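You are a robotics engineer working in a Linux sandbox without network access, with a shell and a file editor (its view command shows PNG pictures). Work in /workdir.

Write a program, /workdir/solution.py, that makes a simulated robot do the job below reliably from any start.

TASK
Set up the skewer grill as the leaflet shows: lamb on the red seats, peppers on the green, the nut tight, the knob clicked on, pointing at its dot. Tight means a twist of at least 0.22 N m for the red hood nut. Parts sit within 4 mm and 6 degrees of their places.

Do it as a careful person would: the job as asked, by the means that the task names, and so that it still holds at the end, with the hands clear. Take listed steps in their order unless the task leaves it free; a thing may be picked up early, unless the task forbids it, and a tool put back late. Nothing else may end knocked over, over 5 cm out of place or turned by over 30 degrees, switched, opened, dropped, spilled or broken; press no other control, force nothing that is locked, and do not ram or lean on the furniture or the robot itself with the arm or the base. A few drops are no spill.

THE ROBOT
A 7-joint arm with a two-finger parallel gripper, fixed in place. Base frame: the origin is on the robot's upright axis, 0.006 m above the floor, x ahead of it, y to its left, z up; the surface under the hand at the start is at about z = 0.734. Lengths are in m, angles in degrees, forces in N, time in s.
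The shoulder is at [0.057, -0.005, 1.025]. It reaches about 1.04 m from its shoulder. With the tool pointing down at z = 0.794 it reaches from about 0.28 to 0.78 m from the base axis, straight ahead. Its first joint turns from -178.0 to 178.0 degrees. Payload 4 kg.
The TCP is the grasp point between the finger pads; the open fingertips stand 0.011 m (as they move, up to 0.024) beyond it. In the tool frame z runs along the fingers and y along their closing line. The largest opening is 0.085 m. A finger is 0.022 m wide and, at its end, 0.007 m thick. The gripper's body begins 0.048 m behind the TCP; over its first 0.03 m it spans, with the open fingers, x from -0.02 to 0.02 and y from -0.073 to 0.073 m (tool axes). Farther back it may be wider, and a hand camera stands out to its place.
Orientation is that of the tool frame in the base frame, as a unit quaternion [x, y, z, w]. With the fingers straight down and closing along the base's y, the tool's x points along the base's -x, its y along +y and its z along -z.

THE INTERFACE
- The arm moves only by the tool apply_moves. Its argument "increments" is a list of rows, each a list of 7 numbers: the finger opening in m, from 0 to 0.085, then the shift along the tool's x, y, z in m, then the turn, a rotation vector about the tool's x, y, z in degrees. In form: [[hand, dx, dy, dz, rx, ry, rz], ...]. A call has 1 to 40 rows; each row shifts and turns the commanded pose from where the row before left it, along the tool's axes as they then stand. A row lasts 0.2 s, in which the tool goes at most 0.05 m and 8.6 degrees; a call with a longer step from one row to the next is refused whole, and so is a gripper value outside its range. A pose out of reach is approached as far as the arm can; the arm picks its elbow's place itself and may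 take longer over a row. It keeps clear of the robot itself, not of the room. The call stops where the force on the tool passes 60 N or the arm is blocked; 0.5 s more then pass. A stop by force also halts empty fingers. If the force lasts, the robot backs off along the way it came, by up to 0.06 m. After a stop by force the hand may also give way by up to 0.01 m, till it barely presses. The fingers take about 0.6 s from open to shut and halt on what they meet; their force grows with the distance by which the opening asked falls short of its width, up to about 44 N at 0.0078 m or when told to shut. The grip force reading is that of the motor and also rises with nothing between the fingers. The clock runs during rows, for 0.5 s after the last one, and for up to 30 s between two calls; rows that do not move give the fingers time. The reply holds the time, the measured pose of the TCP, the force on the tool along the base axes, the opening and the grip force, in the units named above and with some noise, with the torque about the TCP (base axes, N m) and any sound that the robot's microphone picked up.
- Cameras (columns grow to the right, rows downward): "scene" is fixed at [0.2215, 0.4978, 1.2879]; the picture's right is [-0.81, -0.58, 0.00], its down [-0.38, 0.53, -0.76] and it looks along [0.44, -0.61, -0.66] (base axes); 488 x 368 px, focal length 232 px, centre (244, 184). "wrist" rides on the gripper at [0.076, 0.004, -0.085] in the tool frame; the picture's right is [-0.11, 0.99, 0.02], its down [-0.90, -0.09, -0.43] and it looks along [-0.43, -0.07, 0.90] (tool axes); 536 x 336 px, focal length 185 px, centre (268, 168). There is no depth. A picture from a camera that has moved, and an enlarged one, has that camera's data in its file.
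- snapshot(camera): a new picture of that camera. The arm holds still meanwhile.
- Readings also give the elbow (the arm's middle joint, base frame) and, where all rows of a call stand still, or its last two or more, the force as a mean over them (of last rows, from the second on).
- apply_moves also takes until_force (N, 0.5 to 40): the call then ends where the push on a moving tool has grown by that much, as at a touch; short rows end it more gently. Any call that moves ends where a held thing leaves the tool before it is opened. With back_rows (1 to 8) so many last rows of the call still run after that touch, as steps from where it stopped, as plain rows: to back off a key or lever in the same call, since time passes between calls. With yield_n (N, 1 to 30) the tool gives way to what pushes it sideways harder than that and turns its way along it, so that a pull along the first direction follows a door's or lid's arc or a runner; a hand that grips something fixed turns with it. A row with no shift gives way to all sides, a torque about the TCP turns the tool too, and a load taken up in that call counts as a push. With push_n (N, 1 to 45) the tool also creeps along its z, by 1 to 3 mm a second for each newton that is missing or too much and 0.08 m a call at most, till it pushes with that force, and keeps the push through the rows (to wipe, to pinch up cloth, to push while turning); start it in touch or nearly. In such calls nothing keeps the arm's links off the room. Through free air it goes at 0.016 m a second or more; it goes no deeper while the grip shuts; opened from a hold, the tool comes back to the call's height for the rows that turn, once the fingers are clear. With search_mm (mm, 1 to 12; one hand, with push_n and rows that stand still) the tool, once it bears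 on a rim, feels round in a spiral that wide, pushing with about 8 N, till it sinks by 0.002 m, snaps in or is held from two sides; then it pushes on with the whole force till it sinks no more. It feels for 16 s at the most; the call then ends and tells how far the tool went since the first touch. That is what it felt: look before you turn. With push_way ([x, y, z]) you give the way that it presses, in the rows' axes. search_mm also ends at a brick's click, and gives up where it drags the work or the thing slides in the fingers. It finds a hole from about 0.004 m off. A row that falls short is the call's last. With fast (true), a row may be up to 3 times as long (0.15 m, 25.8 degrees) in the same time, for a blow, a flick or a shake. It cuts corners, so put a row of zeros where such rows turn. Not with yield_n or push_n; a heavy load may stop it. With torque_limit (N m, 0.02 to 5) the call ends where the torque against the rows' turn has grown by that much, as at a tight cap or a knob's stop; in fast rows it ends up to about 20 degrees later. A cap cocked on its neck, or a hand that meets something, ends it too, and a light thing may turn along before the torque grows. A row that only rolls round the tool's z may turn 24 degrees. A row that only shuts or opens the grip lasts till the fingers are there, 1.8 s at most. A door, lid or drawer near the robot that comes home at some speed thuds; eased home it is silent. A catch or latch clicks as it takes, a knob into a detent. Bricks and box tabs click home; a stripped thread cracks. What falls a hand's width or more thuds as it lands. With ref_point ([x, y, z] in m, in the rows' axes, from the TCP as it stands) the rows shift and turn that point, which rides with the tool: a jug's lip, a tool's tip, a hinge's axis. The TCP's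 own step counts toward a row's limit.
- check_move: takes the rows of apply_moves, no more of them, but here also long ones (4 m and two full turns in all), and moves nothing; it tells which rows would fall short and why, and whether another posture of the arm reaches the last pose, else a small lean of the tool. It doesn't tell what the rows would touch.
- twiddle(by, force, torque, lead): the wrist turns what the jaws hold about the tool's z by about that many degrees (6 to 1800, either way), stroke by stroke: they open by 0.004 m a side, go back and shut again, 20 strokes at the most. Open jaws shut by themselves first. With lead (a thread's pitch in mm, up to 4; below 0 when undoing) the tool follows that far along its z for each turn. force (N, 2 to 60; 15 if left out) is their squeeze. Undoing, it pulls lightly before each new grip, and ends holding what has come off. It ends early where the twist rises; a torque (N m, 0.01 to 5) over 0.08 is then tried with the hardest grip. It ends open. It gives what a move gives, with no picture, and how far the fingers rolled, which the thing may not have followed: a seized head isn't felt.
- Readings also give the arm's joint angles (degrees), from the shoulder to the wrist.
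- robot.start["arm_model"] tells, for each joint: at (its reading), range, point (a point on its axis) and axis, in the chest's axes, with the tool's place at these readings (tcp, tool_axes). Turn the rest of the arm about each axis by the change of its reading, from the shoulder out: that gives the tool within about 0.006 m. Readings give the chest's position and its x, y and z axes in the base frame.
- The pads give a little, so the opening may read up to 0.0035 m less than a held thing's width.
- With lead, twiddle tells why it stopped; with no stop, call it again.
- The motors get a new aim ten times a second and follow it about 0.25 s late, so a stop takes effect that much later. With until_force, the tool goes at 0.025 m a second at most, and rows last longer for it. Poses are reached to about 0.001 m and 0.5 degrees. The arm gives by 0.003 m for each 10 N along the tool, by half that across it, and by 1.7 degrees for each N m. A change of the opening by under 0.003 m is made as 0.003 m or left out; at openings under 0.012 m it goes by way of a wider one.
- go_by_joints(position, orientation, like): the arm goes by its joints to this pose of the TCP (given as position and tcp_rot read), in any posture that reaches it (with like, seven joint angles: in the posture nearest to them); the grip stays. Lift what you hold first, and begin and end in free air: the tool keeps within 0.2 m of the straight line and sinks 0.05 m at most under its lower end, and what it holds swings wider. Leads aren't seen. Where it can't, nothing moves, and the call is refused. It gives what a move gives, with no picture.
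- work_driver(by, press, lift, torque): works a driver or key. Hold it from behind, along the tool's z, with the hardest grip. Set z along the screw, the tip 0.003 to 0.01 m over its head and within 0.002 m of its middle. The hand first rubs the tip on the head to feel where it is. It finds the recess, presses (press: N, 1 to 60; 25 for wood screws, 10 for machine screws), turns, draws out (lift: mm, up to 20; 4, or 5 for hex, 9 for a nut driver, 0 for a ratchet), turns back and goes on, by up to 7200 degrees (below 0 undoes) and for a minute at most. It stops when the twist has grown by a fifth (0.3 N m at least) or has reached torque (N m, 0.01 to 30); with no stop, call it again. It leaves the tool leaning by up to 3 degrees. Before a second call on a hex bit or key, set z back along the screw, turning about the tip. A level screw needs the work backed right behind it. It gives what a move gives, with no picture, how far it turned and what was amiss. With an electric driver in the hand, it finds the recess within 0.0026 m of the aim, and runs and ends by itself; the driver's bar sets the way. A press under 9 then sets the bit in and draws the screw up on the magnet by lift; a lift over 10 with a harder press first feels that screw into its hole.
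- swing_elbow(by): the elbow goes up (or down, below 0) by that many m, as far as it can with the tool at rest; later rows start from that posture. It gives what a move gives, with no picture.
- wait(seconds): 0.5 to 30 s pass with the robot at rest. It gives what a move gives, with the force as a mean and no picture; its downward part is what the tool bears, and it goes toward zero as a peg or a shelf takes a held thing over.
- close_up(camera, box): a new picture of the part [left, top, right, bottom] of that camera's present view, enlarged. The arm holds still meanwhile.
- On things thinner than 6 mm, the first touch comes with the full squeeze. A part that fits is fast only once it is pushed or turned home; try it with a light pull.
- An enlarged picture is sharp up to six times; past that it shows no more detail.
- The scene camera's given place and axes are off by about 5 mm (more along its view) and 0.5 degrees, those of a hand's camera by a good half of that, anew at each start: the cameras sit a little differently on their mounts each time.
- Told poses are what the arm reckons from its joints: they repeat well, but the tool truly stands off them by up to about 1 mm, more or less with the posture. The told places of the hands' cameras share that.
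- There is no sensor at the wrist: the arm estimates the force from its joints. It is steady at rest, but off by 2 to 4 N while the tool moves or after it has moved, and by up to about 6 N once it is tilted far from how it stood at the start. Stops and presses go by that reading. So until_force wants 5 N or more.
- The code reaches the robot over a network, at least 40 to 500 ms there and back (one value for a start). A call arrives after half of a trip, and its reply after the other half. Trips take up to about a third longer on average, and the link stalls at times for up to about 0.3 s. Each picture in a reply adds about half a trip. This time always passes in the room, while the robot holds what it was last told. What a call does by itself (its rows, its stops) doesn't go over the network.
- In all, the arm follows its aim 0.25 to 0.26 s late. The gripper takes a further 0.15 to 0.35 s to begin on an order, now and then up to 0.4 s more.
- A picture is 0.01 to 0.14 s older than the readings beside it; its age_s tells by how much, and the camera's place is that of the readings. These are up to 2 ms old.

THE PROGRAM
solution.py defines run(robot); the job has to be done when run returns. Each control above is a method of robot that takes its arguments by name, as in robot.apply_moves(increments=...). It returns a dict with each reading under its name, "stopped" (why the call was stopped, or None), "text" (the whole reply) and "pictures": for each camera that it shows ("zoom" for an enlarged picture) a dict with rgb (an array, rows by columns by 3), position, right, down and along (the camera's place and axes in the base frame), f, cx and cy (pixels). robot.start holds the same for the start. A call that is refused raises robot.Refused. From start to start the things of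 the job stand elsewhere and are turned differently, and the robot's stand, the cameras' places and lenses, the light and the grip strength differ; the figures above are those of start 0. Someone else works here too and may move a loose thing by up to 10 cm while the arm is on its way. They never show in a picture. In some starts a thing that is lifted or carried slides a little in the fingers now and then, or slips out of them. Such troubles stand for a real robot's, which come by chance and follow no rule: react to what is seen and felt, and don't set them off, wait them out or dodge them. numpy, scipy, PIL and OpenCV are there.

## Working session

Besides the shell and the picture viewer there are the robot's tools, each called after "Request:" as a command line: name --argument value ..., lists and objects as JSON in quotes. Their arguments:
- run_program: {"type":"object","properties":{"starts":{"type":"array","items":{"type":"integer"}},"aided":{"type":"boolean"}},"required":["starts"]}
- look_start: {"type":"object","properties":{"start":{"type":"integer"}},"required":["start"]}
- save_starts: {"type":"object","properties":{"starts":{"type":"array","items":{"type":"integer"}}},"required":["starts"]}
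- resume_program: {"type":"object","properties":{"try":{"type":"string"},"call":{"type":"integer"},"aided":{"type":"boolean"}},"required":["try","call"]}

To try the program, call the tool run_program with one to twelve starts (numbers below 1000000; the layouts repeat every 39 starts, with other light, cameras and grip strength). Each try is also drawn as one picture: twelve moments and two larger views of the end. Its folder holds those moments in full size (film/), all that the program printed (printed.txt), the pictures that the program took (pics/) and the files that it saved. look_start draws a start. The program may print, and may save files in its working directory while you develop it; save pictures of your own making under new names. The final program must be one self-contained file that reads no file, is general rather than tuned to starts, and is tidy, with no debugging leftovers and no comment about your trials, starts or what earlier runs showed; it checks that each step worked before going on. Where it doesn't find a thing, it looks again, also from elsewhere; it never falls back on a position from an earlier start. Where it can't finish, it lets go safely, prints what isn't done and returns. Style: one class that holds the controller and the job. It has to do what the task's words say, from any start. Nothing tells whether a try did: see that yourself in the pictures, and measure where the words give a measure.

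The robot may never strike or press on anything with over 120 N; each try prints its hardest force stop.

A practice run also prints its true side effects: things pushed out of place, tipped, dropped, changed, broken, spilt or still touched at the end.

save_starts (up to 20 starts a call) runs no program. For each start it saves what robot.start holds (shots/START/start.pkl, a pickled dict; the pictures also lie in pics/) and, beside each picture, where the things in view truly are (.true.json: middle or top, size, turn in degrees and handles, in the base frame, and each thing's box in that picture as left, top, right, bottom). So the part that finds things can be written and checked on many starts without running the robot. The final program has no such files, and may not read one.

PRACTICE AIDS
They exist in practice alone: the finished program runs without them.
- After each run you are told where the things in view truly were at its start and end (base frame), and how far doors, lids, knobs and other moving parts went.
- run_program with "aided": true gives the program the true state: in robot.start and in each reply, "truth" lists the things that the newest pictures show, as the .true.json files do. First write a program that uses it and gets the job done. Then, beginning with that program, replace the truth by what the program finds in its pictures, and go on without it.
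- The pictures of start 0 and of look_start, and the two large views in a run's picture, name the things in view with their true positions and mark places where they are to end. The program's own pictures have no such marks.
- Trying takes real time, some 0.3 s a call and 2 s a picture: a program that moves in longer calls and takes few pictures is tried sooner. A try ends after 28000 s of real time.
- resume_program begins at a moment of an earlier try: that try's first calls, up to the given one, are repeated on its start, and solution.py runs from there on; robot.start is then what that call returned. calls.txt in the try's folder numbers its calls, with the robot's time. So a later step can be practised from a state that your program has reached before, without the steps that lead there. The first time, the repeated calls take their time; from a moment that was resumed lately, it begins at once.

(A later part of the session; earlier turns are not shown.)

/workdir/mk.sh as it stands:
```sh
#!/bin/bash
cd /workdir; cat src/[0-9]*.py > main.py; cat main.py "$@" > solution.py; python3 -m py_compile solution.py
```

```bash
cd /workdir && cat src/65_plan.py src/70_job.py
```

```text
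    # ------------------------------------------------------------ planning

    def crowding(self, gap, stops, axes, but=None):
        """For each path of the hand, the cost of coming near things; infinite where it would hit one."""
        solids = self.solids(but)
        floors, others = ([solid for solid in solids if wide == (not solid.round and solid.half[:2].min() > 0.1)]
                          for wide in (True, False))
        way = np.concatenate([np.linspace(a, b, int(norm(b - a).max() / 0.03) + 2)[1:]
                              for a, b in itertools.pairwise(stops)] + [stops[:1]])
        poses = way.reshape(-1, 3), np.tile(axes, (len(way), 1, 1))
        costs = 0
        for balls, group, least, ample in ((finger_balls(gap), floors, -2, 2), (finger_balls(gap), others, -4, 7),
                                           (self.body, solids, 3, 22)):
            gaps = clearance(balls, *poses, group, ample * MM).reshape(len(way), -1).min(0) / MM
            costs = costs + np.where(gaps > least, 14 * ramp(gaps, ample, least) ** 3, np.inf)
        return costs

    def plan_pick(self, part, grip, place=None):
        """The best way to take a loose part with a grip: stand-off, grip and lifted place."""
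        hold, poses = holding(part, grip), [part, turned_over(part)] if part.kind is GUARD else [part]
        spins = about(Z, turns(24 if part.kind.round else 1))
        axes = np.concatenate([pose.axes @ about(Z, azimuth_of(pose.axes[2]) * part.kind.round) @ spins @ hold.axes.T
                               for pose in poses])
        positions = np.repeat([pose.origin for pose in poses], len(spins), 0) - axes @ hold.origin
        positions, axes = positions[axes[:, 2, 2] < -0.15], axes[axes[:, 2, 2] < -0.15]
        if not len(axes):
            return NO_PLAN
        up = part.axes[:, 2] if part.axes[2, 2] > 0.97 else Z
        stops = np.array([positions - 0.065 * axes[..., 2], positions, positions + 0.055 * up])
        costs = self.crowding(hold.width + 2 * FINGER_ROOM, stops, axes, place or part)
        costs += 3 * np.abs(axes[:, 2, 1]) + grip.cost + self.ill_omen(positions, axes)
        return changed(self.best_posture(stops, axes, costs), part=part, hold=hold)

    def ill_omen(self, positions, axes):
        """The cost of tool poses for being like ones that have failed there, or for reaching as low."""
        costs = 0
        for position, tried in self.failures:
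            likeness = ((axes[..., 1] @ tried[:, 1]) * (axes[..., 2] @ tried[:, 2])) ** 8
            as_low = fingertip_height(positions, axes) < fingertip_height(position, tried) + 4 * MM
            costs = costs + (norm(positions - position) < 0.025) * (5 * likeness + 4 * as_low)
        return costs

    def plan_put(self, hold, target, rise, but=None):
        """The best way to set a held part down as the target stands: hover, release and stand-off."""
        axes = target.axes @ about(Z, turns(24 if target.kind.round else 1)) @ hold.axes.T
        positions = target.origin - axes @ hold.origin
        stops = np.array([positions + rise * Z, positions, positions - 0.055 * axes[..., 2]])
        costs = self.crowding(hold.width + 8 * MM, stops, axes, but)
        return self.best_posture(stops, axes, costs + self.ill_omen(positions, axes))

    def plan_fit(self, hold, place):
        return self.plan_put(hold, self.target(place), (hold.kind.entry * hold.scale + 20) * MM)

    def free_spots(self, room):
        """Handy places on the table or the board that have this much room about them and were not just tried."""
        spots = in_room(self.table, np.column_stack(grid(np.arange(-0.36, 0, 0.03), np.arange(-0.48, 0.5, 0.03), 0)))
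        plate = solids_of(self.fixed[1])[0]
        inside = np.min(plate.half[:2] - np.abs((spots - plate.centre) @ plate.axes[:, :2]), 1)
        spots[inside > 0] += 2 * plate.half[2] * Z
        spots = np.vstack([spots[np.abs(inside) > room / 2]] + self.flats)
        for tried in self.parked:
            spots = spots[norm(spots - tried) > 0.06]
        gaps = np.min([distance_to(solid, spots + 0.02 * Z) for solid in self.solids()
                       if solid.round or solid.half[:2].min() < 0.1], 0)
        merits = (np.minimum(gaps, room) * 10 - np.abs(norm(spots[:, :2]) - 0.58) - 0.5 * norm(spots - self.position)
                  + 0.1 * (np.arange(len(spots))[::-1] < len(self.flats)))
        return spots[distinct(merits, spots, 0.08, 10)]

    def prospects(self, part):
        """For each grip, the cost of fitting a part so held to its farthest open place, or else of regripping it."""
        place = max((place for place in self.places if place.kind is part.kind),
                    key=lambda place: norm(self.target(place).origin) - place.done)
        options = []
        for grip in part.kind.grips:
            cost = self.plan_fit(holding(part, grip), place).cost if grip.final else np.inf
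            options.append(Record(grip=grip, cost=cost, place=place) if np.isfinite(cost)
                           else Record(grip=grip, cost=REGRIP * (1 + self.regrips), place=None))
        return place, options

    def best_pick(self, options, bound=np.inf):
        """Of several options (a part, a grip and the cost of what follows), the cheapest with its pick."""
        best = NO_PLAN
        for option in sorted(options, key=lambda option: option.cost + option.grip.cost):
            if option.cost + option.grip.cost + 0.5 < min(best.cost, bound):
                pick = self.plan_pick(option.part, option.grip)
                best = cheapest([best, changed(pick, cost=option.cost + pick.cost, place=option.place)])
        return best

    def plan_park(self):
        """The best way to lay the held part down so that it can then be gripped better."""
        held, kind, best = self.held, self.held.kind, NO_PLAN
        options = [option for option in self.prospects(held)[1] if option.place]
        enough = 5 + min([option.cost + option.grip.cost for option in options], default=REGRIP)
        droop = 9 if kind in SKEWERS else 0  # a lying skewer's handle may sink
        for lean, spot in itertools.product(kind.lays, self.free_spots(0.04 + 1.4 * kind.size)):
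            for heading in (0, 40, -40, 80, -80, 130, -130, 180) if lean % 180 or not kind.round else (0,):
                azimuth, cost = azimuth_of(-spot) + heading, (lean / 25) ** 2
                part = laid(held, spot, azimuth, round(lean / 90) * 90 + droop)
                if best.cost < enough + cost or any(clash(part, other) > 4 * MM for other in self.things()):
                    continue
                plan = self.plan_put(held, laid(held, spot, azimuth, lean), 0.05)
                cost += plan.cost
                if cost < best.cost:
                    pick = self.best_pick([changed(option, part=part) for option in options], best.cost - cost)
                    best = cheapest([best, changed(plan, cost=cost + min(pick.cost, enough + REGRIP), part=part)])
        return best

    def burden(self, part):
        """The cost of what a part would drag along when it is lifted."""
        depths = [max(clash(changed(part, origin=part.origin + rise * Z), other) for rise in (0.012, 0.025, 0.04))
                  for other in self.loose if other is not part]
        return np.maximum(np.array(depths) / MM - 2, 0).sum()

    def plan_step(self, places):
        """Which part to take next and how, and its place; None for that where it must be regripped first."""
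        options = []
        for kind in {place.kind.name: place.kind for place in places}.values():
            parts = [(part, self.burden(part)) for part in self.loose if part.kind is kind]
            if parts:
                place, prospects = self.prospects(parts[0][0])
                nearness = -20 * norm(self.target(place).origin[:2])
                options += [changed(option, part=part, cost=option.cost + nearness + burden)
                            for option, (part, burden) in itertools.product(prospects, parts)]
        return self.best_pick(options)

    # ------------------------------------------------------------ taking and setting down

    def still_there(self, view, part):
        others = self.things(part)
        return (norm(middle_of(part) - self.position) > 0.16 or trace(view, part, others)[3].mean() < 0.6
                or edge_score([view], part, others) > 0.2 or refine([view], part, others).score > 0.42)

    def sight_again(self, plan):
        """A plan's loose part as it is seen from close by, provided that nothing has moved there."""
        part = plan.part
        others, view = self.things(part), self.shoot(corners(middle_of(part), 0.1), 0.45)
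        seen = refine(part.views + [view], part, others, leeway(part.kind, 1.5))
        seen.score = edge_score([view], seen, others)
        shifted = refine([view], seen, others, (1.2, 1.2, 0, 0, 0, 0), frame(middle_of(seen) - view.eye))
        if shifted.score > seen.score + 0.1:  # the arm errs a little differently in each posture
            seen = shifted
        alone = refine([view], seen, others)
        self.note('pregrasp', alone.score, seen.score, (middle_of(seen) - middle_of(part)) / MM)
        tilted = alone.score > seen.score + 0.25 + 0.03 * self.setbacks and apparent_shift(view, seen, alone) > 2 * MM
        if seen.score < 0.3 or tilted:
            self.failures.append((plan.stops[1], plan.axes))
            raise RuntimeError(f'the {part.kind.name} is not where it was')
        ensure(all(self.still_there(view, other) for other in self.loose if other is not part),
               f'things near the {part.kind.name} are not where they were')
        return seen

    def firm_up(self, hold):
        """Shuts the fingers step by step while they barely squeeze."""
        while self.reply['finger_force'] < 10 and self.opening > hold.narrowest - 3 * MM:
            self.set_fingers(self.opening - 3.1 * MM)

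    def close_on(self, hold):
        """Shuts the fingers as hard as a part bears; tells whether they met it."""
        self.set_fingers(hold.width - hold.kind.squeeze)
        self.firm_up(hold)
        return hold.narrowest < self.gap < hold.width + 2.5 * MM

    def grasp(self, plan, position, axes):
        """Goes in from a plan's stand-off and grips its part; backs out where that fails."""
        self.move(position - 0.045 * axes[:, 2], axes)
        for _ in range(2):  # the force reading may jump without a touch
            if norm(self.position - position) > 8 * MM and not self.feel_to(position):
                self.move(self.position - MM * axes[:, 2], axes)
        if norm(self.position - position) > 8 * MM or not self.close_on(plan.hold):
            self.failures.append((position, axes))
            self.set_fingers(plan.hold.width + 2 * FINGER_ROOM)
            self.move(plan.stops[0])
            raise RuntimeError(f'the {plan.part.kind.name} was not gripped')

    def approach(self, plan):
        """Goes to a plan's stand-off and opens the fingers for its grip."""
        self.travel(plan)
        self.set_fingers(plan.hold.width + 2 * FINGER_ROOM)
        self.doubt = middle_of(plan.part)

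    def take(self, plan):
        """Goes to a part, makes sure where it lies, grips and lifts it."""
        part, hold = plan.part, plan.hold
        self.approach(plan)
        seen = self.sight_again(plan)
        position, axes = moved_along(plan.stops[1], plan.axes, part, seen)
        self.grasp(plan, position, axes)
        self.forget(part)
        self.held = changed(hold, origin=hold.origin + (position - self.position) @ self.axes * (X + Z))
        lifted = self.aim[0] + plan.stops[2] - plan.stops[1]
        if not self.move(lifted, speed=0.025, until_force=12):
            self.move(position, speed=0.025, until_force=2 * TOUCH + 12)
            self.let_go()
            raise RuntimeError(f'the {part.kind.name} is caught')
        view = self.check_hold()
        if part.kind in SKEWERS and hold.grip.final:  # its point may have stayed down
            self.held = min(self.held, sight_point([view], self.held), key=lambda held: self.axes[2] @ held.origin)

    def hand_view(self):
        """A picture of the held part, with the camera given in the tool frame."""
        self.settle()
        balls = hull_balls(carried(self.held, self.position, self.axes))
        view = self.shoot(np.vstack([corners(ball[:3], ball[3] + 0.02) for ball in balls]), 0.3)
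        return changed(view, eye=self.camera.eye, axes=self.camera.axes)

    def check_hold(self):
        """Looks how the held part sits in the fingers."""
        self.firm_up(self.held)
        view = self.hand_view()
        before = self.held  # self.note(
        self.held = sight_hold(view, self.held)
        self.note('hold', self.held.score, (self.held.origin - before.origin) / MM, rotation_vector(self.held.axes @ before.axes.T))
        return view

    def check_point(self, hover):
        """Looks where a held skewer's point is, against a bare background near the hovering pose."""
        offsets = spread_over(np.zeros(3), 0.24, 0.04, (0, 0.05, 0.1))
        positions, axes = hover.stops[0] + offsets, np.tile(hover.axes, (len(offsets), 1, 1))
        point = self.held.origin
        sight = ball_row(self.camera.eye, point + 0.35 * unit(point - self.camera.eye), 0.01)
        clutter = [solid for part in self.things() for solid in solids_of(part)]
        costs = 10 * norm(offsets) + 5 * ramp(clearance(sight, positions, axes, clutter), 0.02, 0)
        costs[clearance(self.hand(), positions, axes, self.solids()) < 0.02] = np.inf
        self.travel(required(self.best_posture(positions[None], axes, costs), 'there is no room to look at the skewer'))
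        views, before = [self.check_hold()], self.held
        self.held = sight_point(views, before)
        if self.held.score < 0.55:
            self.move(self.aim[0] + 0.015 * Z)
            views.append(self.hand_view())
            self.held = sight_point(views, before)
        self.held = sight_point(views, sight_hold(views[-1], self.held))
        self.note('point', self.held.score, (self.held.origin - before.origin) @ before.axes / MM)
        if self.held.score < 0.25:
            self.held = before
            raise RuntimeError("the skewer's point is out of sight")

    def let_go(self):
        """Opens the fingers and draws the hand back."""
        self.held = None
        self.doubt = self.position
        self.set_fingers(max(self.gap + 9 * MM, 13 * MM))  # narrower openings are reached by closing in again
        self.move(self.aim[0] - 0.055 * self.aim[1][:, 2], speed=0.06)
        self.settle()

    def park(self):
        """Lays the held part down on a free spot and looks how it came to rest."""
        plan = required(self.plan_park(), f'there is no room to lay the {self.held.kind.name} down')
        self.travel(plan)
        self.feel_to(plan.stops[1] - 3 * MM * Z, slow=0.025)
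        self.let_go()
        self.parked.append(middle_of(plan.part))
        self.search(middle_of(plan.part), 0.1)

    # ------------------------------------------------------------ fitting parts to the grill

    def grill_near(self, point):
        """The grill as a picture from here shows it about a point, and that picture."""
        view = self.shoot(corners(point, 0.09), 0.5)
        grill, others = self.assembly()
        others += [carried(self.held, *self.tool_in(view))] if self.held else []
        if trace(view, grill, others)[3].sum() < 80:
            return self.grill, view
        seen = refine([view], grill, others, (1, 1, 0, 0, 0, 0.2))
        self.note('grill', seen.score, trace(view, grill, others)[3].sum(), (seen.origin - grill.origin) / MM)
        if seen.score < 0.22 - 0.01 * self.setbacks or norm(seen.origin - grill.origin) > 4 * MM:
            raise RuntimeError('the grill is not where it was')
        return seen, view

    def height_over(self, target):
        return (carried(self.held, self.position, self.axes).origin - target.origin)[2]

    def line_up(self, place):
        """Brings the held part upright and right over its place, by sight; gives the tool's goal."""
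        excuse = f'the {place.kind.name} cannot be fitted as it is held'
        if place.kind in SKEWERS:
            self.check_point(required(self.plan_fit(self.held, place), excuse))
        self.travel(required(self.plan_fit(self.held, place), excuse))
        self.check_hold()
        target = self.target(place)
        target.origin = in_room(self.grill_near(target.origin)[0], place.origin)
        axes = swing(self.aim[1] @ self.held.axes[:, 2], Z) @ self.aim[1]
        if not place.kind.round:
            axes = target.axes @ self.held.axes.T
        rise = (place.kind.entry * target.scale + 6) * MM
        if not self.feel_to(target.origin + rise * Z - axes @ self.held.origin, axes):
            raise RuntimeError(f'the {place.kind.name} met something over its place')
        self.settle()
        return self.aim[0] + target.origin - carried(self.held, self.position, self.axes).origin, axes

    def press_down(self, force, **options):
        self.rows(np.zeros((6, 6)), push_n=force, push_way=(-self.axes[2]).tolist(), **options)

    def clicked(self):
        return 'snap' in self.sounds or 'click' in self.sounds

    def insert(self, place):
        """Lowers the held part into its place; tells whether it went home, and else lifts it again."""
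        position, axes = self.line_up(place)
        target, above = self.target(place), self.aim[0]
        self.sounds = ''
        if self.feel_to(position + max(place.kind.entry * target.scale - 6, 0) * MM * Z, slow=0.02):
            self.feel_to(position - 7 * MM * Z, slow=0.014)
        self.note('height', self.height_over(target) / MM)
        if place.kind is NUT or (self.height_over(target) > 5 * MM and place.kind not in SKEWERS):
            self.press_down(10, search_mm=4)
            self.feel_to(self.position - (self.height_over(target) + 7 * MM) * Z, axes)
            self.note('searched', self.height_over(target) / MM)
        height = self.height_over(target)
        home = -6 * MM < height < 5 * MM
        place.fast = home and place.kind is KNOB and self.clicked()
        if not home:
            self.failures.append((position, axes))
            self.move(self.position * (X + Y) + (above[2] + 0.01) * Z, axes, 0.04)
            ensure(height > 0, f'the {place.kind.name} missed its place')
        return home

    def confirm(self, place):
        """Lets go of a part and looks that it sits in its place."""
        self.sounds = ''
        self.let_go()
        place.done = True
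        view = self.shoot(corners(middle_of(self.target(place)), 0.04 + place.kind.size), 0.4)
        ensure(self.sits(place, [view]) and 'thud' not in self.sounds,
               f'the {place.kind.name} does not seem to sit in its place')

    def quarter_turn(self, plan, position, place):
        """One stroke on the nut; tells whether the twist of a tight nut ended it. A nut that tips is lifted off."""
        self.move(position, plan.axes @ about(Z, -45))
        if not self.close_on(plan.hold):
            if self.gap > plan.hold.narrowest and self.feel_to(plan.stops[0]):
                self.held, place.done, place.origin = plan.hold, False, NUT_REST
                self.check_hold()
            raise RuntimeError('the nut is not square between the fingers')
        self.move(position - THREAD_LEAD / 4 * Z, plan.axes @ about(Z, 45), torque_limit=TIGHT)
        return 'torque' in str(self.reply['stopped'])

    def tighten(self, place):
        """Screws the nut down its stud from straight above, until the twist has ended three strokes in a row."""
        plan = required(self.plan_pick(self.target(place), SCREWING_GRIP, place), 'the nut cannot be reached')
        self.approach(plan)
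        ensure(self.sits(place, [self.shoot(corners(plan.stops[1], 0.05), 0.3)]), 'the nut is not on its stud')
        ensure(self.feel_to(plan.stops[1]), 'the fingers met something over the nut')
        offset, ends = plan.stops[1] - plan.part.origin, [False]
        while not all(ends[-3:]):
            ensure(len(ends) < 45, 'the nut did not come tight')
            position = self.target(place).origin + offset
            ends.append(self.quarter_turn(plan, position, place))
            offset = offset + (self.position - position) * (X + Y) / 3  # the grip draws the hand towards the stud
            place.origin = np.maximum(place.origin - THREAD_LEAD / 4 * Z, NUT_SEAT)
            self.set_fingers(self.gap + 9 * MM)
        place.origin = NUT_SEAT
        self.confirm(place)
        place.fast = True

    def sight_knob(self, place):
        """The knob on its shaft as it is seen from three sides, and the turn that would bring it to its dot."""
        target = self.target(place)
        views = self.pictures_of(corners(middle_of(target), 0.04), 0.2, 0.22, FROM_CLOSE_BY)
        knob = sight_pointer(views, target, self.things(place))
        self.note('pointer', knob.score, (knob.origin - target.origin) / MM, rotation_vector(target.axes @ knob.axes.T)[2])
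        self.doubt = target.origin
        ensure(knob.score > 0.3, 'the knob is not on its shaft')
        return knob, rotation_vector(target.axes @ knob.axes.T)[2]

    def reach_for(self, knob, grips, place):
        plan = required(cheapest(self.plan_pick(knob, grip, place) for grip in grips if grip.final),
                        'the knob cannot be reached')
        self.approach(plan)
        return plan

    def press_home(self, knob, place):
        """Presses on the knob's top with shut fingers, harder and harder until it clicks."""
        plan = self.reach_for(knob, PRESSES, place)
        self.set_fingers(0)
        self.sounds = ''
        self.move(plan.stops[1] + 8 * MM * Z, speed=0.05)
        self.feel_to(plan.stops[1] - 6 * MM * Z)
        self.note('top', (self.position - plan.stops[1]) / MM, plan.cost, plan.hold.axes[:, 2])
        for force in (14, 22, 32, 45):
            if not self.clicked():
                self.press_down(force)
        place.fast = self.clicked()
        self.move(self.aim[0] + 0.03 * Z, speed=0.02)  # up to half of this only takes the load off the arm
        self.let_go()
        if not place.fast:
            self.failures.append((plan.stops[1], plan.axes))
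            raise RuntimeError('the knob did not click on')

    def click_on(self, place):
        """Turns the knob on its shaft towards its dot; once it is seen to point there, presses it home."""
        knob, turn = self.sight_knob(place)
        if abs(turn) < min(2 + self.setbacks / 4, 4.5):
            self.press_home(knob, place)
            return
        plan = self.reach_for(knob, KNOB.grips, place)
        self.grasp(plan, plan.stops[1], plan.axes)
        self.move(*moved_along(*self.aim, knob, changed(knob, axes=about(Z, np.clip(turn, -15, 15)) @ knob.axes)))
        self.let_go()

    # ------------------------------------------------------------ the job

    def open_places(self):
        return [place for place in self.places if not place.done or (place.kind in (NUT, KNOB) and not place.fast)]

    def next_step(self):
        return min([place.step for place in self.open_places()], default=np.inf)

    def step(self):
        """Fits one more part, in the leaflet's order, or brings one nearer to that."""
        places = [place for place in self.open_places() if place.step == self.next_step()]
        if places[0].done:
            (self.tighten if places[0].kind is NUT else self.click_on)(places[0])
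            return
        plan = self.plan_step(places)
        if np.isinf(plan.cost):
            self.loose = [part for part in self.loose if all(part.kind is not place.kind for place in places)]
            raise RuntimeError(f'no {places[0].kind.name} can be gripped')
        self.note('PLAN', plan.part.kind.name, plan.part.origin, plan.cost, plan.place and plan.place.origin, plan.hold.axes[:, 2])
        self.take(plan)
        if not plan.place:
            self.regrips += 1
            self.park()
            return
        ensure(any(self.insert(plan.place) for _ in range(3)), f'the {plan.part.kind.name} did not go home')
        self.confirm(plan.place)
        if len(places) == 1 and plan.part.kind in SKEWERS:
            self.inspect()

    def free_hand(self):
        """Lays down what the hand holds, or takes it back from what it is at."""
        if self.held:
            self.park()
        elif clearance(finger_balls(self.gap), self.position[None], self.axes[None], self.solids())[0] < 5 * MM:
            self.let_go()

    def recover(self):
        """Frees the hand and looks anew at what may have changed."""
        doubt = self.doubt
        self.free_hand()
        self.inspect()
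        if doubt is not None:
            self.search(doubt, 0.17)
        if self.anything_missing():
            self.search_table()
        if self.setbacks >= 3:
            self.search_closely()
        self.doubt = None

    def work(self):
        """Goes through the steps; after a mishap it takes stock and goes on, as long as that gets it further."""
        upset, least = False, np.inf
        while self.setbacks < PATIENCE and (not self.places or self.open_places() or upset):
            try:
                self.save()
                if not self.places:
                    self.survey()
                    self.note(' '.join('%s:%.2f/%.0f'%(p.kind.name[:3],p.score,angle_between(p.axes[:,2],Z)) for p in self.things()), self.grill.scale)
                    upset = False
                elif upset:
                    self.recover()
                    upset = False
                else:
                    self.step()
            except (RuntimeError, self.robot.Refused) as mishap:
                print(f'Mishap: {mishap}.')
                self.note('MISHAP', mishap)
                upset = True
            left = len(self.open_places()) if self.places else np.inf
            self.setbacks += 1
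            if left < least:
                least, self.setbacks, self.regrips, self.parked = left, 0, 0, []

    def leave(self):
        """Sets down what the hand may still hold, looks the work over and takes the hand clear of it."""
        try:
            self.free_hand()
            if self.places:
                self.look_over()
                self.face(middle_of(self.grill), 0, 30, 0.5)
        except (RuntimeError, self.robot.Refused):
            if self.held:
                self.held = None
                self.feel_to(self.position * (X + Y) + self.grill.origin * Z)
                self.let_go()
            self.move(self.position + 0.1 * Z, until_force=2 * TOUCH)

    def run(self):
        self.work()
        self.leave()
        undone = [place.kind.name for place in self.open_places()] if self.places else ['everything']
        print('Not done: ' + ', '.join(undone) if undone else 'The grill is set up.')


def run(robot):
    GrillJob(robot).run()
```

```bash
cd /workdir && grep -n "def holding" -A12 src/*.py; grep -n "def required" -A6 src/*.py; grep -n "^NO_PLAN" src/*.py; cat dev/ed.py; cat final.py | head -60
```

```text
src/50_arm.py:15:def holding(part, grip):
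src/50_arm.py-16-    """A part in the tool frame, as a grip holds it."""
src/50_arm.py-17-    width = grip.width * part.scale
src/50_arm.py-18-    tcp = grip.height * part.scale * Z + grip.tool[:, 2] * (grip.depth * part.scale - fingertip(width))
src/50_arm.py-19-    return changed(part, origin=-tcp @ grip.tool, axes=grip.tool.T, grip=grip, width=width,
src/50_arm.py-20-                   narrowest=width - grip.slack)
src/50_arm.py-21-
src/50_arm.py-22-
src/50_arm.py-23-def laid(held, spot, azimuth, lean):
src/50_arm.py-24-    """A held part as it would touch a level spot, leaning away from the hand and towards an azimuth."""
src/50_arm.py-25-    axes = about(Z, azimuth) @ about(Y, lean) @ about(Z, -azimuth_of(held.axes[2]))
src/50_arm.py-26-    rims = np.array([(-radius, 0, z) for radius, *ends in held.kind.hull for z in ends]) * MM
src/50_arm.py-27-    height = np.max((held.kind.middle - rims) @ direction(0, lean)) * held.scale
src/50_arm.py:44:def required(plan, complaint):
src/50_arm.py-45-    ensure(np.isfinite(plan.cost), complaint)
src/50_arm.py-46-    return plan
src/50_arm.py-47-
src/50_arm.py-48-
src/50_arm.py-49-def ring(centre, radius):
src/50_arm.py-50-    return centre + radius * direction(turns(12))
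src/00_head.py:33:NO_PLAN = Record(cost=np.inf)
def sub(f,a,b):
    f='/workdir/src/'+[x for x in __import__('os').listdir('/workdir/src') if x.startswith(f)][0] if f[0].isdigit() else f
    s=open(f).read(); assert s.count(a)==1,(f,a,s.count(a)); open(f,'w').write(s.replace(a,b))
def between(f,a,b,new):
    f='/workdir/src/'+[x for x in __import__('os').listdir('/workdir/src') if x.startswith(f)][0] if f[0].isdigit() else f
    s=open(f).read(); i=s.index(a); j=s.index(b,i) if b else len(s); open(f,'w').write(s[:i]+new+s[j:])
# release build: main.py without the development logging -> solution.py ; reports leftovers
import ast,re,subprocess,collections
subprocess.run('./mk.sh')
s=''.join(l for l in open('main.py') if 'self.note(' not in l and 'self.save()' not in l)
s=re.sub(r'\n{3,}(    # -{20})',r'\n\n\1',s); s=re.sub(r'\n+(# -{20})',r'\n\n\n\1',s); s=re.sub(r'\n{4,}','\n\n\n',s)
s=re.sub(r'\n{3,}(    def )',r'\n\n\1',s).rstrip()+'\n'
open('solution.py','w').write(s); t=ast.parse(s)
loads=collections.Counter(n.id for n in ast.walk(t) if isinstance(n,ast.Name) and isinstance(n.ctx,ast.Load))
attrs=collections.Counter(n.attr for n in ast.walk(t) if isinstance(n,ast.Attribute) and isinstance(n.ctx,ast.Load))
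for n in ast.walk(t):
    if isinstance(n,ast.FunctionDef):
        if not loads[n.name] and not attrs[n.name] and n.name!='__init__': print('unused def',n.name)
        used={m.id for m in ast.walk(n) if isinstance(m,ast.Name) and isinstance(m.ctx,ast.Load)}
        for v in {m.id for m in ast.walk(n) if isinstance(m,ast.Name)}|{a.arg for a in n.args.args}:
            if v not in used and v not in('_','self'): print('unused',v,'in',n.name)
for n in t.body:
    if isinstance(n,ast.Assign):
        for m in ast.walk(n.targets[0]):
            if isinstance(m,ast.Name) and not loads[m.id]: print('unused const',m.id)
L=s.split('\n'); print(len(L),'lines; over 120:',sum(len(l)>120 for l in L))
```

```bash
cd /workdir && cat src/50_arm.py src/60_survey.py
```

```text
# ---------------------------------------------------------------- the robot at work

def carried(part, position, axes):
    """A part that is given in a frame, seen from outside that frame."""
    return changed(part, origin=position + axes @ part.origin, axes=axes @ part.axes)


def moved_along(position, axes, part, moved):
    """A pose after it has moved as a part did."""
    turn = moved.axes @ part.axes.T
    return moved.origin + turn @ (position - part.origin), turn @ axes


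def holding(part, grip):
    """A part in the tool frame, as a grip holds it."""
    width = grip.width * part.scale
    tcp = grip.height * part.scale * Z + grip.tool[:, 2] * (grip.depth * part.scale - fingertip(width))
    return changed(part, origin=-tcp @ grip.tool, axes=grip.tool.T, grip=grip, width=width,
                   narrowest=width - grip.slack)


def laid(held, spot, azimuth, lean):
    """A held part as it would touch a level spot, leaning away from the hand and towards an azimuth."""
    axes = about(Z, azimuth) @ about(Y, lean) @ about(Z, -azimuth_of(held.axes[2]))
    rims = np.array([(-radius, 0, z) for radius, *ends in held.kind.hull for z in ends]) * MM
    height = np.max((held.kind.middle - rims) @ direction(0, lean)) * held.scale
    return placed(held.kind, spot + height * Z, axes, held.scale)


def fingertip_height(position, axes):
    return position[..., 2] + 0.02 * axes[..., 2, 2] - 0.011 * np.abs(axes[..., 2, 0])


def cheapest(plans):
    return min(plans, key=lambda plan: plan.cost)


def ensure(condition, complaint):
    if not condition:
        raise RuntimeError(complaint)


def required(plan, complaint):
    ensure(np.isfinite(plan.cost), complaint)
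    return plan


def ring(centre, radius):
    return centre + radius * direction(turns(12))


def corners(centre, radius):
    return centre + np.column_stack(grid(*[(-radius, radius)] * 3)) * 0.75


class GrillJob:
    """The robot's controller and the job."""

    def __init__(self, robot):
        self.robot = robot
        start = robot.start
        self.arm = upright_arm(start['arm_model'], np.array(start['chest position']))
        self.errors = np.zeros(13)
        self.palette = self.grill = self.table = self.held = self.doubt = None
        self.sounds, self.setbacks, self.regrips = '', 0, 0
        self.read(start)
        self.aim = (self.position, self.axes)
        self.opening = OPEN
        camera = view_of(start['pictures']['wrist'], np.zeros((2, 7, 3)))
        tool = np.array(start['chest axes']).T @ np.array(start['arm_model']['tool_axes']).T
        self.camera = corrected(changed(camera, told_eye=(camera.told_eye - self.position) @ tool,
                                        told_axes=tool.T @ camera.told_axes), self.errors)
        self.body = body_balls(self.camera.eye - 0.04 * self.camera.axes[:, 2])
        self.stand = [cylinder(self.arm.point[0], Z, 0.06, -0.5, 0.2), box(Z - 0.54 * X, np.eye(3), (0.5, 0.5, 1)),
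                      box(self.arm.point[0] - 0.35 * Z, np.eye(3), (0.12, 0.2, 0.2))]
        self.fixed, self.loose, self.unknown, self.flats = [], [], [], []
        self.places, self.failures, self.parked = [], [], []
        self.twists = itertools.cycle((0, 0, 0, 25, -25, 12, -15))

    # ------------------------------------------------------------ what is where

    def target(self, place):
        """The part that belongs in a place, as it would sit there."""
        return thing(place.kind, in_room(self.grill, place.origin), self.grill.axes @ about(Z, 180), self.grill.scale)

    def fitted(self, but=None):
        return [self.target(place) for place in self.places if place.done and place is not but]

    def assembly(self):
        """The grill as one shape with the parts that sit snugly on it, and the other things."""
        snug = CUP, GUARD, HOOD
        pieces = [changed(piece, at=piece.at + place.origin) for place in self.places
                  if place.done and place.kind in snug for piece in place.kind.shape]
        kind = changed(GRILL, shape=GRILL.shape + GRILL_DETAILS + pieces, paint=np.zeros((0, 7)))
        return changed(self.grill, kind=kind), [part for part in self.fitted() if part.kind not in snug]

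    def things(self, but=None):
        return [part for part in [self.grill] * bool(self.grill) + self.fixed + self.fitted(but) + self.loose
                if part is not but]

    def solids(self, but=None):
        return self.unknown + self.stand + [solid for part in [self.table] * bool(self.table) + self.things(but)
                                            for solid in solids_of(part)]

    def hand(self):
        """The hand and what it holds as balls in the tool frame."""
        return np.vstack([finger_balls(self.gap), self.body] + ([hull_balls(self.held)] if self.held else []))

    # ------------------------------------------------------------ moving

    def read(self, reply):
        self.reply = reply
        self.joints = np.array(reply['joint angles'])
        turned, shift = arm_error(joint_lines(self.arm, self.joints), self.errors[6:])
        self.position = turned @ reply['position'] + shift
        self.axes = turned @ Rotation.from_quat(reply['tcp_rot']).as_matrix()
        self.gap = reply['finger_gap']
        self.sounds += str(reply.get('heard', ''))
        if reply.get('stopped'):
            self.aim = (self.position, self.axes)
        if self.held and (self.gap < self.held.narrowest or 'left the tool' in str(reply['stopped'])):
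            name, self.held, self.doubt = self.held.kind.name, None, self.position
            raise RuntimeError(f'the {name} slipped out of the fingers')
        return reply

    def rows(self, steps, **options):
        """Runs rows of shift and turn; tells whether they ran to their end."""
        reply = self.read(self.robot.apply_moves(
            increments=[[float(self.opening), *map(float, step)] for step in steps], **options))
        if 'push_n' in options:
            self.aim = (self.position, self.axes)
        return not reply['stopped']

    def move(self, position, axes=None, speed=0.1, **options):
        """A straight move of the tool; tells whether it got there."""
        start, now = self.aim
        axes = now if axes is None else axes
        turn = rotation_vector(now.T @ axes)
        count = int(max(norm(position - start) / (0.2 * speed), norm(turn) / 7.6)) + 1
        steps, reached = [], start
        for i, goal in enumerate(np.linspace(start, position, count + 1)[1:]):
            tool = now @ rotation(turn * i / count)
            shift = np.round((goal - reached) @ tool, 4)  # the robot takes whole tenths of a millimetre
            steps.append(np.append(shift, turn / count))
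            reached = reached + tool @ shift
        self.aim = (position, axes)
        return all(self.rows(steps[first:first + 40], **options) for first in range(0, count, 40))

    def feel_to(self, position, axes=None, slow=0.012):
        """A straight move that is slow at its end and stops at a touch; tells whether it got there."""
        way = position - self.aim[0]
        return ((norm(way) < 1.4 * slow or self.move(position - slow * unit(way), axes, 0.025, until_force=TOUCH))
                and self.move(position, axes, 0.01, until_force=TOUCH))

    def set_fingers(self, opening):
        self.opening = np.clip(opening, 0, OPEN)
        self.rows(np.zeros((1, 6)))

    def posture_clearance(self, joints, balls, solids):
        """The gap of the hand and the forearm to the solids in each posture."""
        positions, axes, elbow, wrist = forward(self.arm, joints)
        forearm = ball_row((0, 0, 0), (0, 0, 0.315), 0.065)
        return np.minimum(clearance(balls, positions, axes, solids),
                          clearance(forearm, wrist, frame(elbow - wrist), solids))

    def ladders(self, joints):
        """Rows of postures that lead from a given one with the tool going up or drawing back."""
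        position, axes, _, _ = forward(self.arm, joints)
        found = [[tuple(joints)]]
        for way, distances in ((Z, (0.06, 0.13, 0.21, 0.3, 0.4)), (-axes[:, 2], (0.07, 0.16, 0.27))):
            ladder = found[0]
            for distance in distances:
                ladder = ladder + [tuple(nudged(self.arm, np.array(ladder[-1]), position + distance * way, axes))]
                found.append(ladder)
        return found

    def route(self, goal):
        """Postures by way of which the arm gets to a goal posture without touching anything."""
        balls, solids = self.hand(), self.solids()

        def gaps_at(joints):
            """The gaps to the room that may hold things, and those to the known things."""
            return np.array([self.posture_clearance(joints, balls, group)
                             for group in (self.unknown, solids[len(self.unknown):])])

        ends = np.array([self.joints, goal])
        end_gaps, end_places = gaps_at(ends)[:, None], forward(self.arm, ends)[0]

        @functools.cache
        def margin(a, b):
            """The least gap on a stretch, leaving out where it widens from that at the route's ends."""
            way = np.linspace(a, b, int(norm(np.subtract(a, b) * LEVERS) / 4) + 4)[1:-1]
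            gaps, away = gaps_at(way), norm(forward(self.arm, way)[0][:, None] - end_places)
            return gaps[gaps < np.min(end_gaps - 0.3 * np.abs(end_gaps) - MM + 0.15 * away, -1)].min(initial=1)

        paths = []
        for out, back in itertools.product(self.ladders(self.joints), self.ladders(goal)):
            tucked = (out[-1][0] + back[-1][0]) / 2, 5, 0, 65, 0, 80, (out[-1][6] + back[-1][6]) / 2
            facing_ahead = [(0, *out[-1][1:]), (0, *back[-1][1:])]
            paths += [out + middle + back[::-1] for middle in ([], [tucked], facing_ahead)]
        paths.sort(key=lambda path: norm(np.diff(path, axis=0) * LEVERS).sum())
        for needed, path in itertools.product((0.028, 0.016, 0.008, 0.003), paths):
            if all(margin(a, b) >= needed for a, b in itertools.pairwise(path)):
                kept = path[:1]
                for via, after in itertools.pairwise(path[1:]):
                    if margin(kept[-1], after) < needed:
                        kept.append(via)
                return np.array(kept[1:])
        raise RuntimeError('the arm has no free way')

    def by_joints(self, joints, position, axes):
        """Asks for a move by the joints; tells whether it was accepted."""
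        turned, shift = arm_error(joint_lines(self.arm, joints), self.errors[6:])
        try:
            reply = self.robot.go_by_joints(position=((position - shift) @ turned).tolist(), like=joints.tolist(),
                                            orientation=Rotation.from_matrix(turned.T @ axes).as_quat().tolist())
        except self.robot.Refused:
            return False
        self.aim = (position, axes)
        ensure(not self.read(reply)['stopped'], 'the arm was stopped on its way')
        return True

    def swing_to(self, joints, position, axes, halvings=3):
        """A move by the joints; it is made in halves where it bulges far from the straight line or is refused."""
        if self.held:
            self.firm_up(self.held)
        half = (self.joints + joints) / 2
        midway, midway_axes, _, _ = forward(self.arm, half)
        bulge, sag = norm(midway - (self.position + position) / 2), min(self.position[2], position[2]) - midway[2]
        if bulge < 0.14 and sag < 0.03 and self.by_joints(joints, position, axes):
            return
        if halvings:
            self.swing_to(half, midway, midway_axes, halvings - 1)
            self.swing_to(joints, position, axes, halvings - 1)
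        else:
            ensure(bulge < 0.01 and self.move(position, axes), 'the arm cannot go the planned way')

    def travel(self, plan):
        """Goes to the first stop of a plan."""
        for via in self.route(plan.joints):
            self.swing_to(via, *forward(self.arm, via)[:2])
        self.swing_to(plan.joints, plan.stops[0], plan.axes)

    def best_posture(self, stops, axes, costs):
        """Of several straight paths through 'stops' (stops x paths), the cheapest and how to begin it."""
        kept = np.argsort(costs)[:min(np.isfinite(costs).sum(), 1500 // len(stops))]
        if not len(kept):
            return NO_PLAN
        joints = np.array([postures(self.arm, stop[kept], axes[kept]) for stop in stops])
        swept = np.nan_to_num(np.abs(np.diff(joints, axis=0, prepend=joints[:1])).max((0, 3)))
        costs = (costs[kept] + strain(self.arm, joints).max(0) + (swept / 45) ** 4
                 + np.nan_to_num(np.abs(joints[0] - self.joints).max(-1)) / 200)
        posture, path = np.unravel_index(np.argsort(costs, axis=None)[:30], costs.shape)
        cheap = np.nan_to_num(joints[:, posture, path]).reshape(-1, 7)
        gaps = self.posture_clearance(cheap, self.body[:1], self.solids())
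        costs = np.where(gaps.reshape(len(stops), -1).min(0) > 0.005, costs[posture, path], np.inf)
        best = costs.argmin()
        index = kept[path[best]]
        return Record(cost=costs[best], index=index, joints=joints[0, posture[best], path[best]],
                      stops=stops[:, index], axes=axes[index])

    # ------------------------------------------------------------ looking

    def close_up(self, corner, extent, size):
        bounds = np.append(corner, np.minimum(corner + extent, size))
        return self.robot.close_up(camera='wrist', box=bounds.tolist())['pictures']['zoom']

    def shoot(self, points, grain):
        """A picture that holds the points, tiled from close-ups so that a pixel spans about 'grain' (mm)."""
        size = np.array(self.camera.rgb.shape[1::-1], float)
        pixels, depth = project(self.camera, (points - self.position) @ self.axes)
        low, high = np.clip(pixels.min(0), 0, size - 1), np.clip(pixels.max(0) + 1, 1, size)
        zoom = np.clip(depth.mean() / self.camera.f / (grain * MM), 1, 6)
        tiles = np.clip(np.ceil((high - low) * zoom / size - 0.25), 1, 2)
        zoom = min(np.min(tiles * size / (high - low)), 6)
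        tiles = np.minimum(tiles, np.floor(zoom + 0.25))
        step = size / max(zoom, tiles.max())
        corner = np.clip((low + high - tiles * step) / 2, 0, np.maximum(size - tiles * step, 0))
        pictures = [[self.close_up(corner + step * (column, row), step, size) for column in range(int(tiles[0]))]
                    for row in range(int(tiles[1]))]
        view = corrected(view_of(pictures[0][0], joint_lines(self.arm, self.joints)), self.errors)
        view.rgb = np.uint8(joined([joined([np.float32(tile['rgb']) for tile in row], 1) for row in pictures], 0) + 0.5)
        view.distance = depth.mean()
        position, axes = self.tool_in(view)
        balls = np.vstack([finger_balls(self.gap), self.body[:3]])
        view.free = outside_balls(view, position + balls[:, :3] @ axes.T, balls[:, 3] + MM)
        self.palette = self.palette or palette_of(view, spread_over(points.mean(0), 0.33, 0.008))
        return changed(view, edges=edge_field(view.rgb, 0.9), colours=classify(view.rgb, self.palette), fields={})

    def tool_in(self, view):
        axes = view.axes @ self.camera.axes.T
        return view.eye - axes @ self.camera.eye, axes

    def settle(self):
        return self.read(self.robot.wait(seconds=0.5))

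    def face(self, target, azimuth, lean, distance, roll=None, sight=(-0.14, 0, 1)):
        """Brings the camera to see a target, as nearly as can be from the given side (0: the robot's)."""
        azimuths, leans, spins, scales = grid(turns(12), np.arange(5, 62, 8), turns(24), (1, 1.25))
        ways, bearing = direction(azimuths + azimuth_of(target), leans), azimuth_of(target)
        axes = frame(-ways, direction(bearing)) @ about(Z, spins) @ frame(np.array(sight), X).T
        positions = target + ways * (distance * scales)[:, None] - axes @ self.camera.eye
        costs = angle_between(ways, direction(bearing + 180 + azimuth, lean)) / 5 + 10 * (scales - 1)
        if roll is not None:
            costs += angle_between(axes[:, :, 1], direction(bearing - 90 + roll)) / 10
        costs[clearance(self.hand(), positions, axes, self.solids()) < 0.028] = np.inf
        self.travel(required(self.best_posture(positions[None], axes, costs), 'there is no place to look from'))
        self.settle()

    def look(self, points, grain, *stance, **options):
        self.face(points.mean(0), *stance, **options)
        return self.shoot(points, grain)

    def sight_grill(self, view):
        """The grill as one picture shows it, or None."""
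        seen = refine([view], refine([view], self.grill, (), (6, 6, 10, 0, 0, 3)))
        if seen.score < 0.45:
            seen = refine([view], find_grill([view], self.grill.origin, 0.15, self.grill.scale))
        return seen if seen.score > 0.45 and trace(view, seen)[3].mean() > 0.35 else None

    def get_bearings(self):
        """Finds grill, leaflet and table in two pictures from high up, and gives these."""
        for bearing in (12, 40, -15, 25, 0):
            centre = 0.58 * direction(bearing) + TABLE_HEIGHT * Z
            self.grill, self.table, self.palette, self.fixed = None, None, None, []
            self.unknown = [box(centre + 0.3 * X, np.eye(3), (0.6, 1.5, 0.26))]
            view = self.look(ring(centre, 0.6), 1.4, 0, 15, 0.6, 0)
            seen = refine([view], find_grill([view], centre, 0.4, 1.0))
            if seen.score < 0.45:
                continue
            scale = (view.eye[2] - TABLE_HEIGHT) / (view.eye[2] - seen.origin[2])
            self.grill = thing(GRILL, view.eye + scale * (seen.origin - view.eye), seen.axes, scale)
            views = [view, self.look(corners(self.grill.origin + (0.26, 0, 0.1), 0.42), 1.2, 0, 40, 0.6, 0)]
            self.fixed = [find_leaflet(views, self.grill.origin)]
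            self.table = find_table(views, self.fixed[0])
            if self.fixed[0].score + self.table.score > 0.65:
                self.unknown = [self.table_top(), cylinder(self.grill.origin, Z, 0.11, 0, 0.22)]
                return views
        raise RuntimeError('the grill was not found')

    def table_top(self):
        """The room over the table that loose parts may take up."""
        return box(self.table.origin, self.table.axes, (0.47, 0.6, 0.17))

    def follow_grill(self, view):
        """Notes where a picture shows the grill; gives both as a list of one pair, or of none."""
        seen = self.sight_grill(view)
        if not seen:
            return []
        self.grill = changed(seen, origin=np.append(seen.origin[:2], self.grill.origin[2]))
        return [(view, seen)]

    def measure_grill(self, views):
        """Calibrates on the grill from these and closer pictures; it must have stood still for all but the first."""
        sightings = [sighting for view in views for sighting in self.follow_grill(view)]
        for stance in ((0, 35, 0.3, 0), (-90, 32, 0.34, 90), (90, 32, 0.34, -90), (0, 15, 0.42, 160)):
            sightings += self.follow_grill(self.look(ring(middle_of(self.grill), 0.13), 0.5, *stance))
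        while len(sightings) >= max(9 - self.setbacks // 2, 5):
            errors, grill = calibrate(sightings, self.grill)
            if all(edge_score([corrected(view, errors)], grill) > 0.7 * seen.score for view, seen in sightings):
                self.errors, self.grill, self.camera = errors, grill, corrected(self.camera, errors)
                return corrected(sightings[-1][0], errors)
            del sightings[0]
        raise RuntimeError('the pictures disagree on where the grill stands')

    def pictures_of(self, points, grain, distance, stances=FROM_ALL_ROUND, roll=None):
        """Pictures from several sides, which differ a little from call to call."""
        twist = next(self.twists)
        return [self.look(points, grain, azimuth + twist, lean, distance, roll) for azimuth, lean in stances]

    def pictures_of_table(self):
        views = []
        for side in (0.27, -0.27):
            points = in_room(self.table, np.column_stack(grid((-0.45, 0.05), side + np.array((-0.36, 0.36)), 0.05)))
            roll = azimuth_of(self.table.axes[:, 0]) - azimuth_of(points.mean(0))
            views += self.pictures_of(points, 0.8, 0.56, FROM_THE_FRONT, roll)
        return views

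    def pictures_of_rack(self):
        return self.pictures_of(ring(in_room(self.fixed[1], (0.01, 0, 0.05)), 0.25), 0.65, 0.42)

    def pictures_of_grill(self):
        return self.pictures_of(corners(in_room(self.grill, 0.11 * Z), 0.17), 0.45, 0.36)

    def missing(self, kind):
        return kind.count - sum(part.kind is kind for part in self.things() + [self.held] * bool(self.held))

    def anything_missing(self):
        return any(self.missing(kind) > 0 for kind in PARTS)

    def remember(self, part, views):
        room = corners(middle_of(part), 0.04 + 1.5 * part.kind.size)
        self.loose.append(changed(part, views=[cropped(view, room) for view in best_views(views, room.mean(0))]))

    def forget(self, part):
        self.loose = [other for other in self.loose if other is not part]

    def is_a_seat(self, part):
        """Whether what looks like an upturned cup is just the ring of an empty seat."""
        offsets = in_room(self.grill, SEATS * MM) - middle_of(part)
        return part.kind is CUP and part.axes[2, 2] < -0.8 and norm(offsets[:, :2]).min() < 12 * MM

    def detect(self, views, centre, radius, least=0.8):
        """Takes stock of a disc of the table and of the grill there: forgets what is gone, finds what is missing."""
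        for part in [part for part in self.loose if norm((middle_of(part) - centre)[:2]) < radius]:
            self.forget(part)
            seen = refine(best_views(views, middle_of(part)), part, self.things())
            if seen.score > max(0.9 * part.kind.sure, 0.8 * part.score) and self.missing(part.kind) > 0:
                self.remember(seen, views)
        levels = [(np.append(centre[:2], self.grill.origin[2]), radius + 0.04)]
        if self.places and norm((centre - self.grill.origin)[:2]) < radius + 0.14:
            levels.append((in_room(self.grill, (0.02, 0, 0.034)), 0.13))
            levels += [(part.origin + 0.012 * Z, 0.08) for part in self.fitted() if part.kind is HOOD]
        for level, kind in itertools.product(levels, PARTS):
            if self.missing(kind) > 0:
                known = self.things() + [changed(self.table, kind=BEFORE_THE_TABLE)]
                found = candidates(views, kind, self.grill.scale, *level, known, self.missing(kind))
                found = [part for part in found if not self.is_a_seat(part)]
                for part in chosen(found, known, self.missing(kind), least * kind.sure):
                    self.remember(part, views)
                    self.note('found', kind.name, middle_of(part), part.score, round(angle_between(part.axes[:, 2], Z))) if self.places else 0

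    def survey(self):
        """Finds the grill and all parts, and calibrates the camera on the way."""
        views = self.get_bearings() + self.pictures_of_table()
        view = self.measure_grill(views)
        views = [changed(corrected(view, self.errors), fields={}) for view in views]
        leaflet = find_leaflet(views[:2], self.grill.origin)
        self.table = find_table(views, leaflet)
        self.fixed = [leaflet, find_board(views, self.grill.origin, self.grill.scale)]
        self.search_table(views[2:])
        if self.anything_missing():
            self.search_table()
        self.flats = [part.origin for part in self.loose if part.kind in (CUP, HOOD) and part.axes[2, 2] > 0.998]
        colours = sample(view.colours, project(view, in_room(self.grill, GRILL.paint[:48, :3]))[0]).reshape(6, 8, -1)
        redness = colours[..., RED].mean(1) - colours[..., GREEN].mean(1)
        steps = ([(CUP, seat + 40 * Z) for seat in SEATS], [(GUARD, 40.5 * Z)],
                 [(LAMB if red > np.median(redness) else PEPPER, seat + 44 * Z) for seat, red in zip(SEATS, redness)],
                 [(HOOD, 189.7 * Z)], [(NUT, NUT_REST / MM)], [(KNOB, 127 * X + 31.5 * Z)])
        self.places = [Record(step=step, kind=kind, origin=origin * MM, done=False, fast=False)
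                       for step, places in enumerate(steps) for kind, origin in places]

    def search(self, centre, radius):
        """Looks anew at a part of the table."""
        area = ring(np.append(centre[:2], self.grill.origin[2] + 0.04), radius + 0.06)
        self.unknown = [cylinder(area.mean(0), Z, radius + 0.06, -0.04, 0.12)]
        self.detect(self.pictures_of(area, 3 * radius, 0.27 + radius), centre, radius)
        self.unknown = []

    def search_table(self, views=None):
        """Looks at the whole table and round the rack, and then closely at what was seen but faintly."""
        self.unknown = [self.table_top()]
        views = (views or self.pictures_of_table()) + self.pictures_of_rack()
        self.detect(views, in_room(self.table, -0.23 * X), 0.6, least=0.6)
        self.unknown = []
        for part in [part for part in self.loose if part.score < 0.9 * part.kind.sure]:
            self.forget(part)
            self.search(middle_of(part), 0.1)

    def search_closely(self):
        """Looks at the table bit by bit, as long as something is missing."""
        for spot in in_room(self.table, np.column_stack(grid((-0.34, -0.1), (0.2, 0.44, -0.2, -0.44), 0))):
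            if self.anything_missing():
                self.search(spot, 0.17)

    def sits(self, place, views):
        """Whether pictures show a part in its place."""
        target, others = self.target(place), self.things(place)
        part, spread, lean = target, leeway(place.kind, 1) * (1, 1, 1, 0.5, 0.5, 1), 5
        if place.kind in SKEWERS:
            part, spread, lean = pivoted(target, 0.01, size=0.13), (0.5, 0.5, 0.7, 2, 2, 0), 6.5
        seen = refine(views, part, others, spread)
        off, tilt = norm(seen.origin - target.origin), angle_between(seen.axes[:, 2], Z)
        self.note('sits', place.kind.name, seen.score, (seen.origin - target.origin) / MM, tilt)
        return seen.score > 0.35 and off < 3.5 * MM and tilt < lean

    def pinned(self, place):
        """Whether a fitted part is fastened, or held in its place by a later one."""
        later = [other for other in self.places if other.done and other.step > place.step]
        return place.done and (place.fast or any(other.kind is HOOD or norm((other.origin - place.origin)[:2]) < MM
                                                 for other in later))

    def inspect(self):
        """Looks at the grill from all sides: where it stands, and which parts sit in their places."""
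        views = self.pictures_of_grill()
        grill, others = self.assembly()
        seen = refine(views, grill, others, (1.5, 1.5, 0, 0, 0, 1))
        if seen.score < 0.35:
            poses = [(axes, grill.scale * GRILL.middle) for axes in about(Z, np.arange(-40, 41, 5)) @ grill.axes]
            moved = by_edges(views, grill.kind, grill.scale, spread_over(grill.origin, 0.15, 0.1), poses, 5, 4)
            seen = best_of([seen] + [refine(views, rough, (), (4, 4, 0, 0, 0, 3)) for rough in moved])
        self.note('inspect', seen.score, (seen.origin - grill.origin) / MM, rotation_vector(seen.axes @ grill.axes.T)[2])
        ensure(seen.score > 0.25, 'the grill was not found again')
        if norm(in_room(seen, 0.1 * np.eye(3)) - in_room(grill, 0.1 * np.eye(3))).max() > 1.5 * MM:
            self.grill = changed(self.grill, origin=seen.origin, axes=seen.axes)
        self.unknown = []
        step = self.next_step()
        for place in self.places:
            if place.step <= step and not self.pinned(place) and (place.done or self.missing(place.kind) > 0):
                place.done = self.sits(place, views)

    def look_over(self):
        """Makes sure once more of the fitted parts that the hood does not hide."""
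        views = self.pictures_of_grill()
        for place in self.places:
            shown = sum(trace(view, self.target(place), self.things(place))[3].mean() for view in views)
            if place.done and place.kind in (CUP, HOOD, NUT, KNOB) and shown > 0.3:
                place.done = self.sits(place, views)
```

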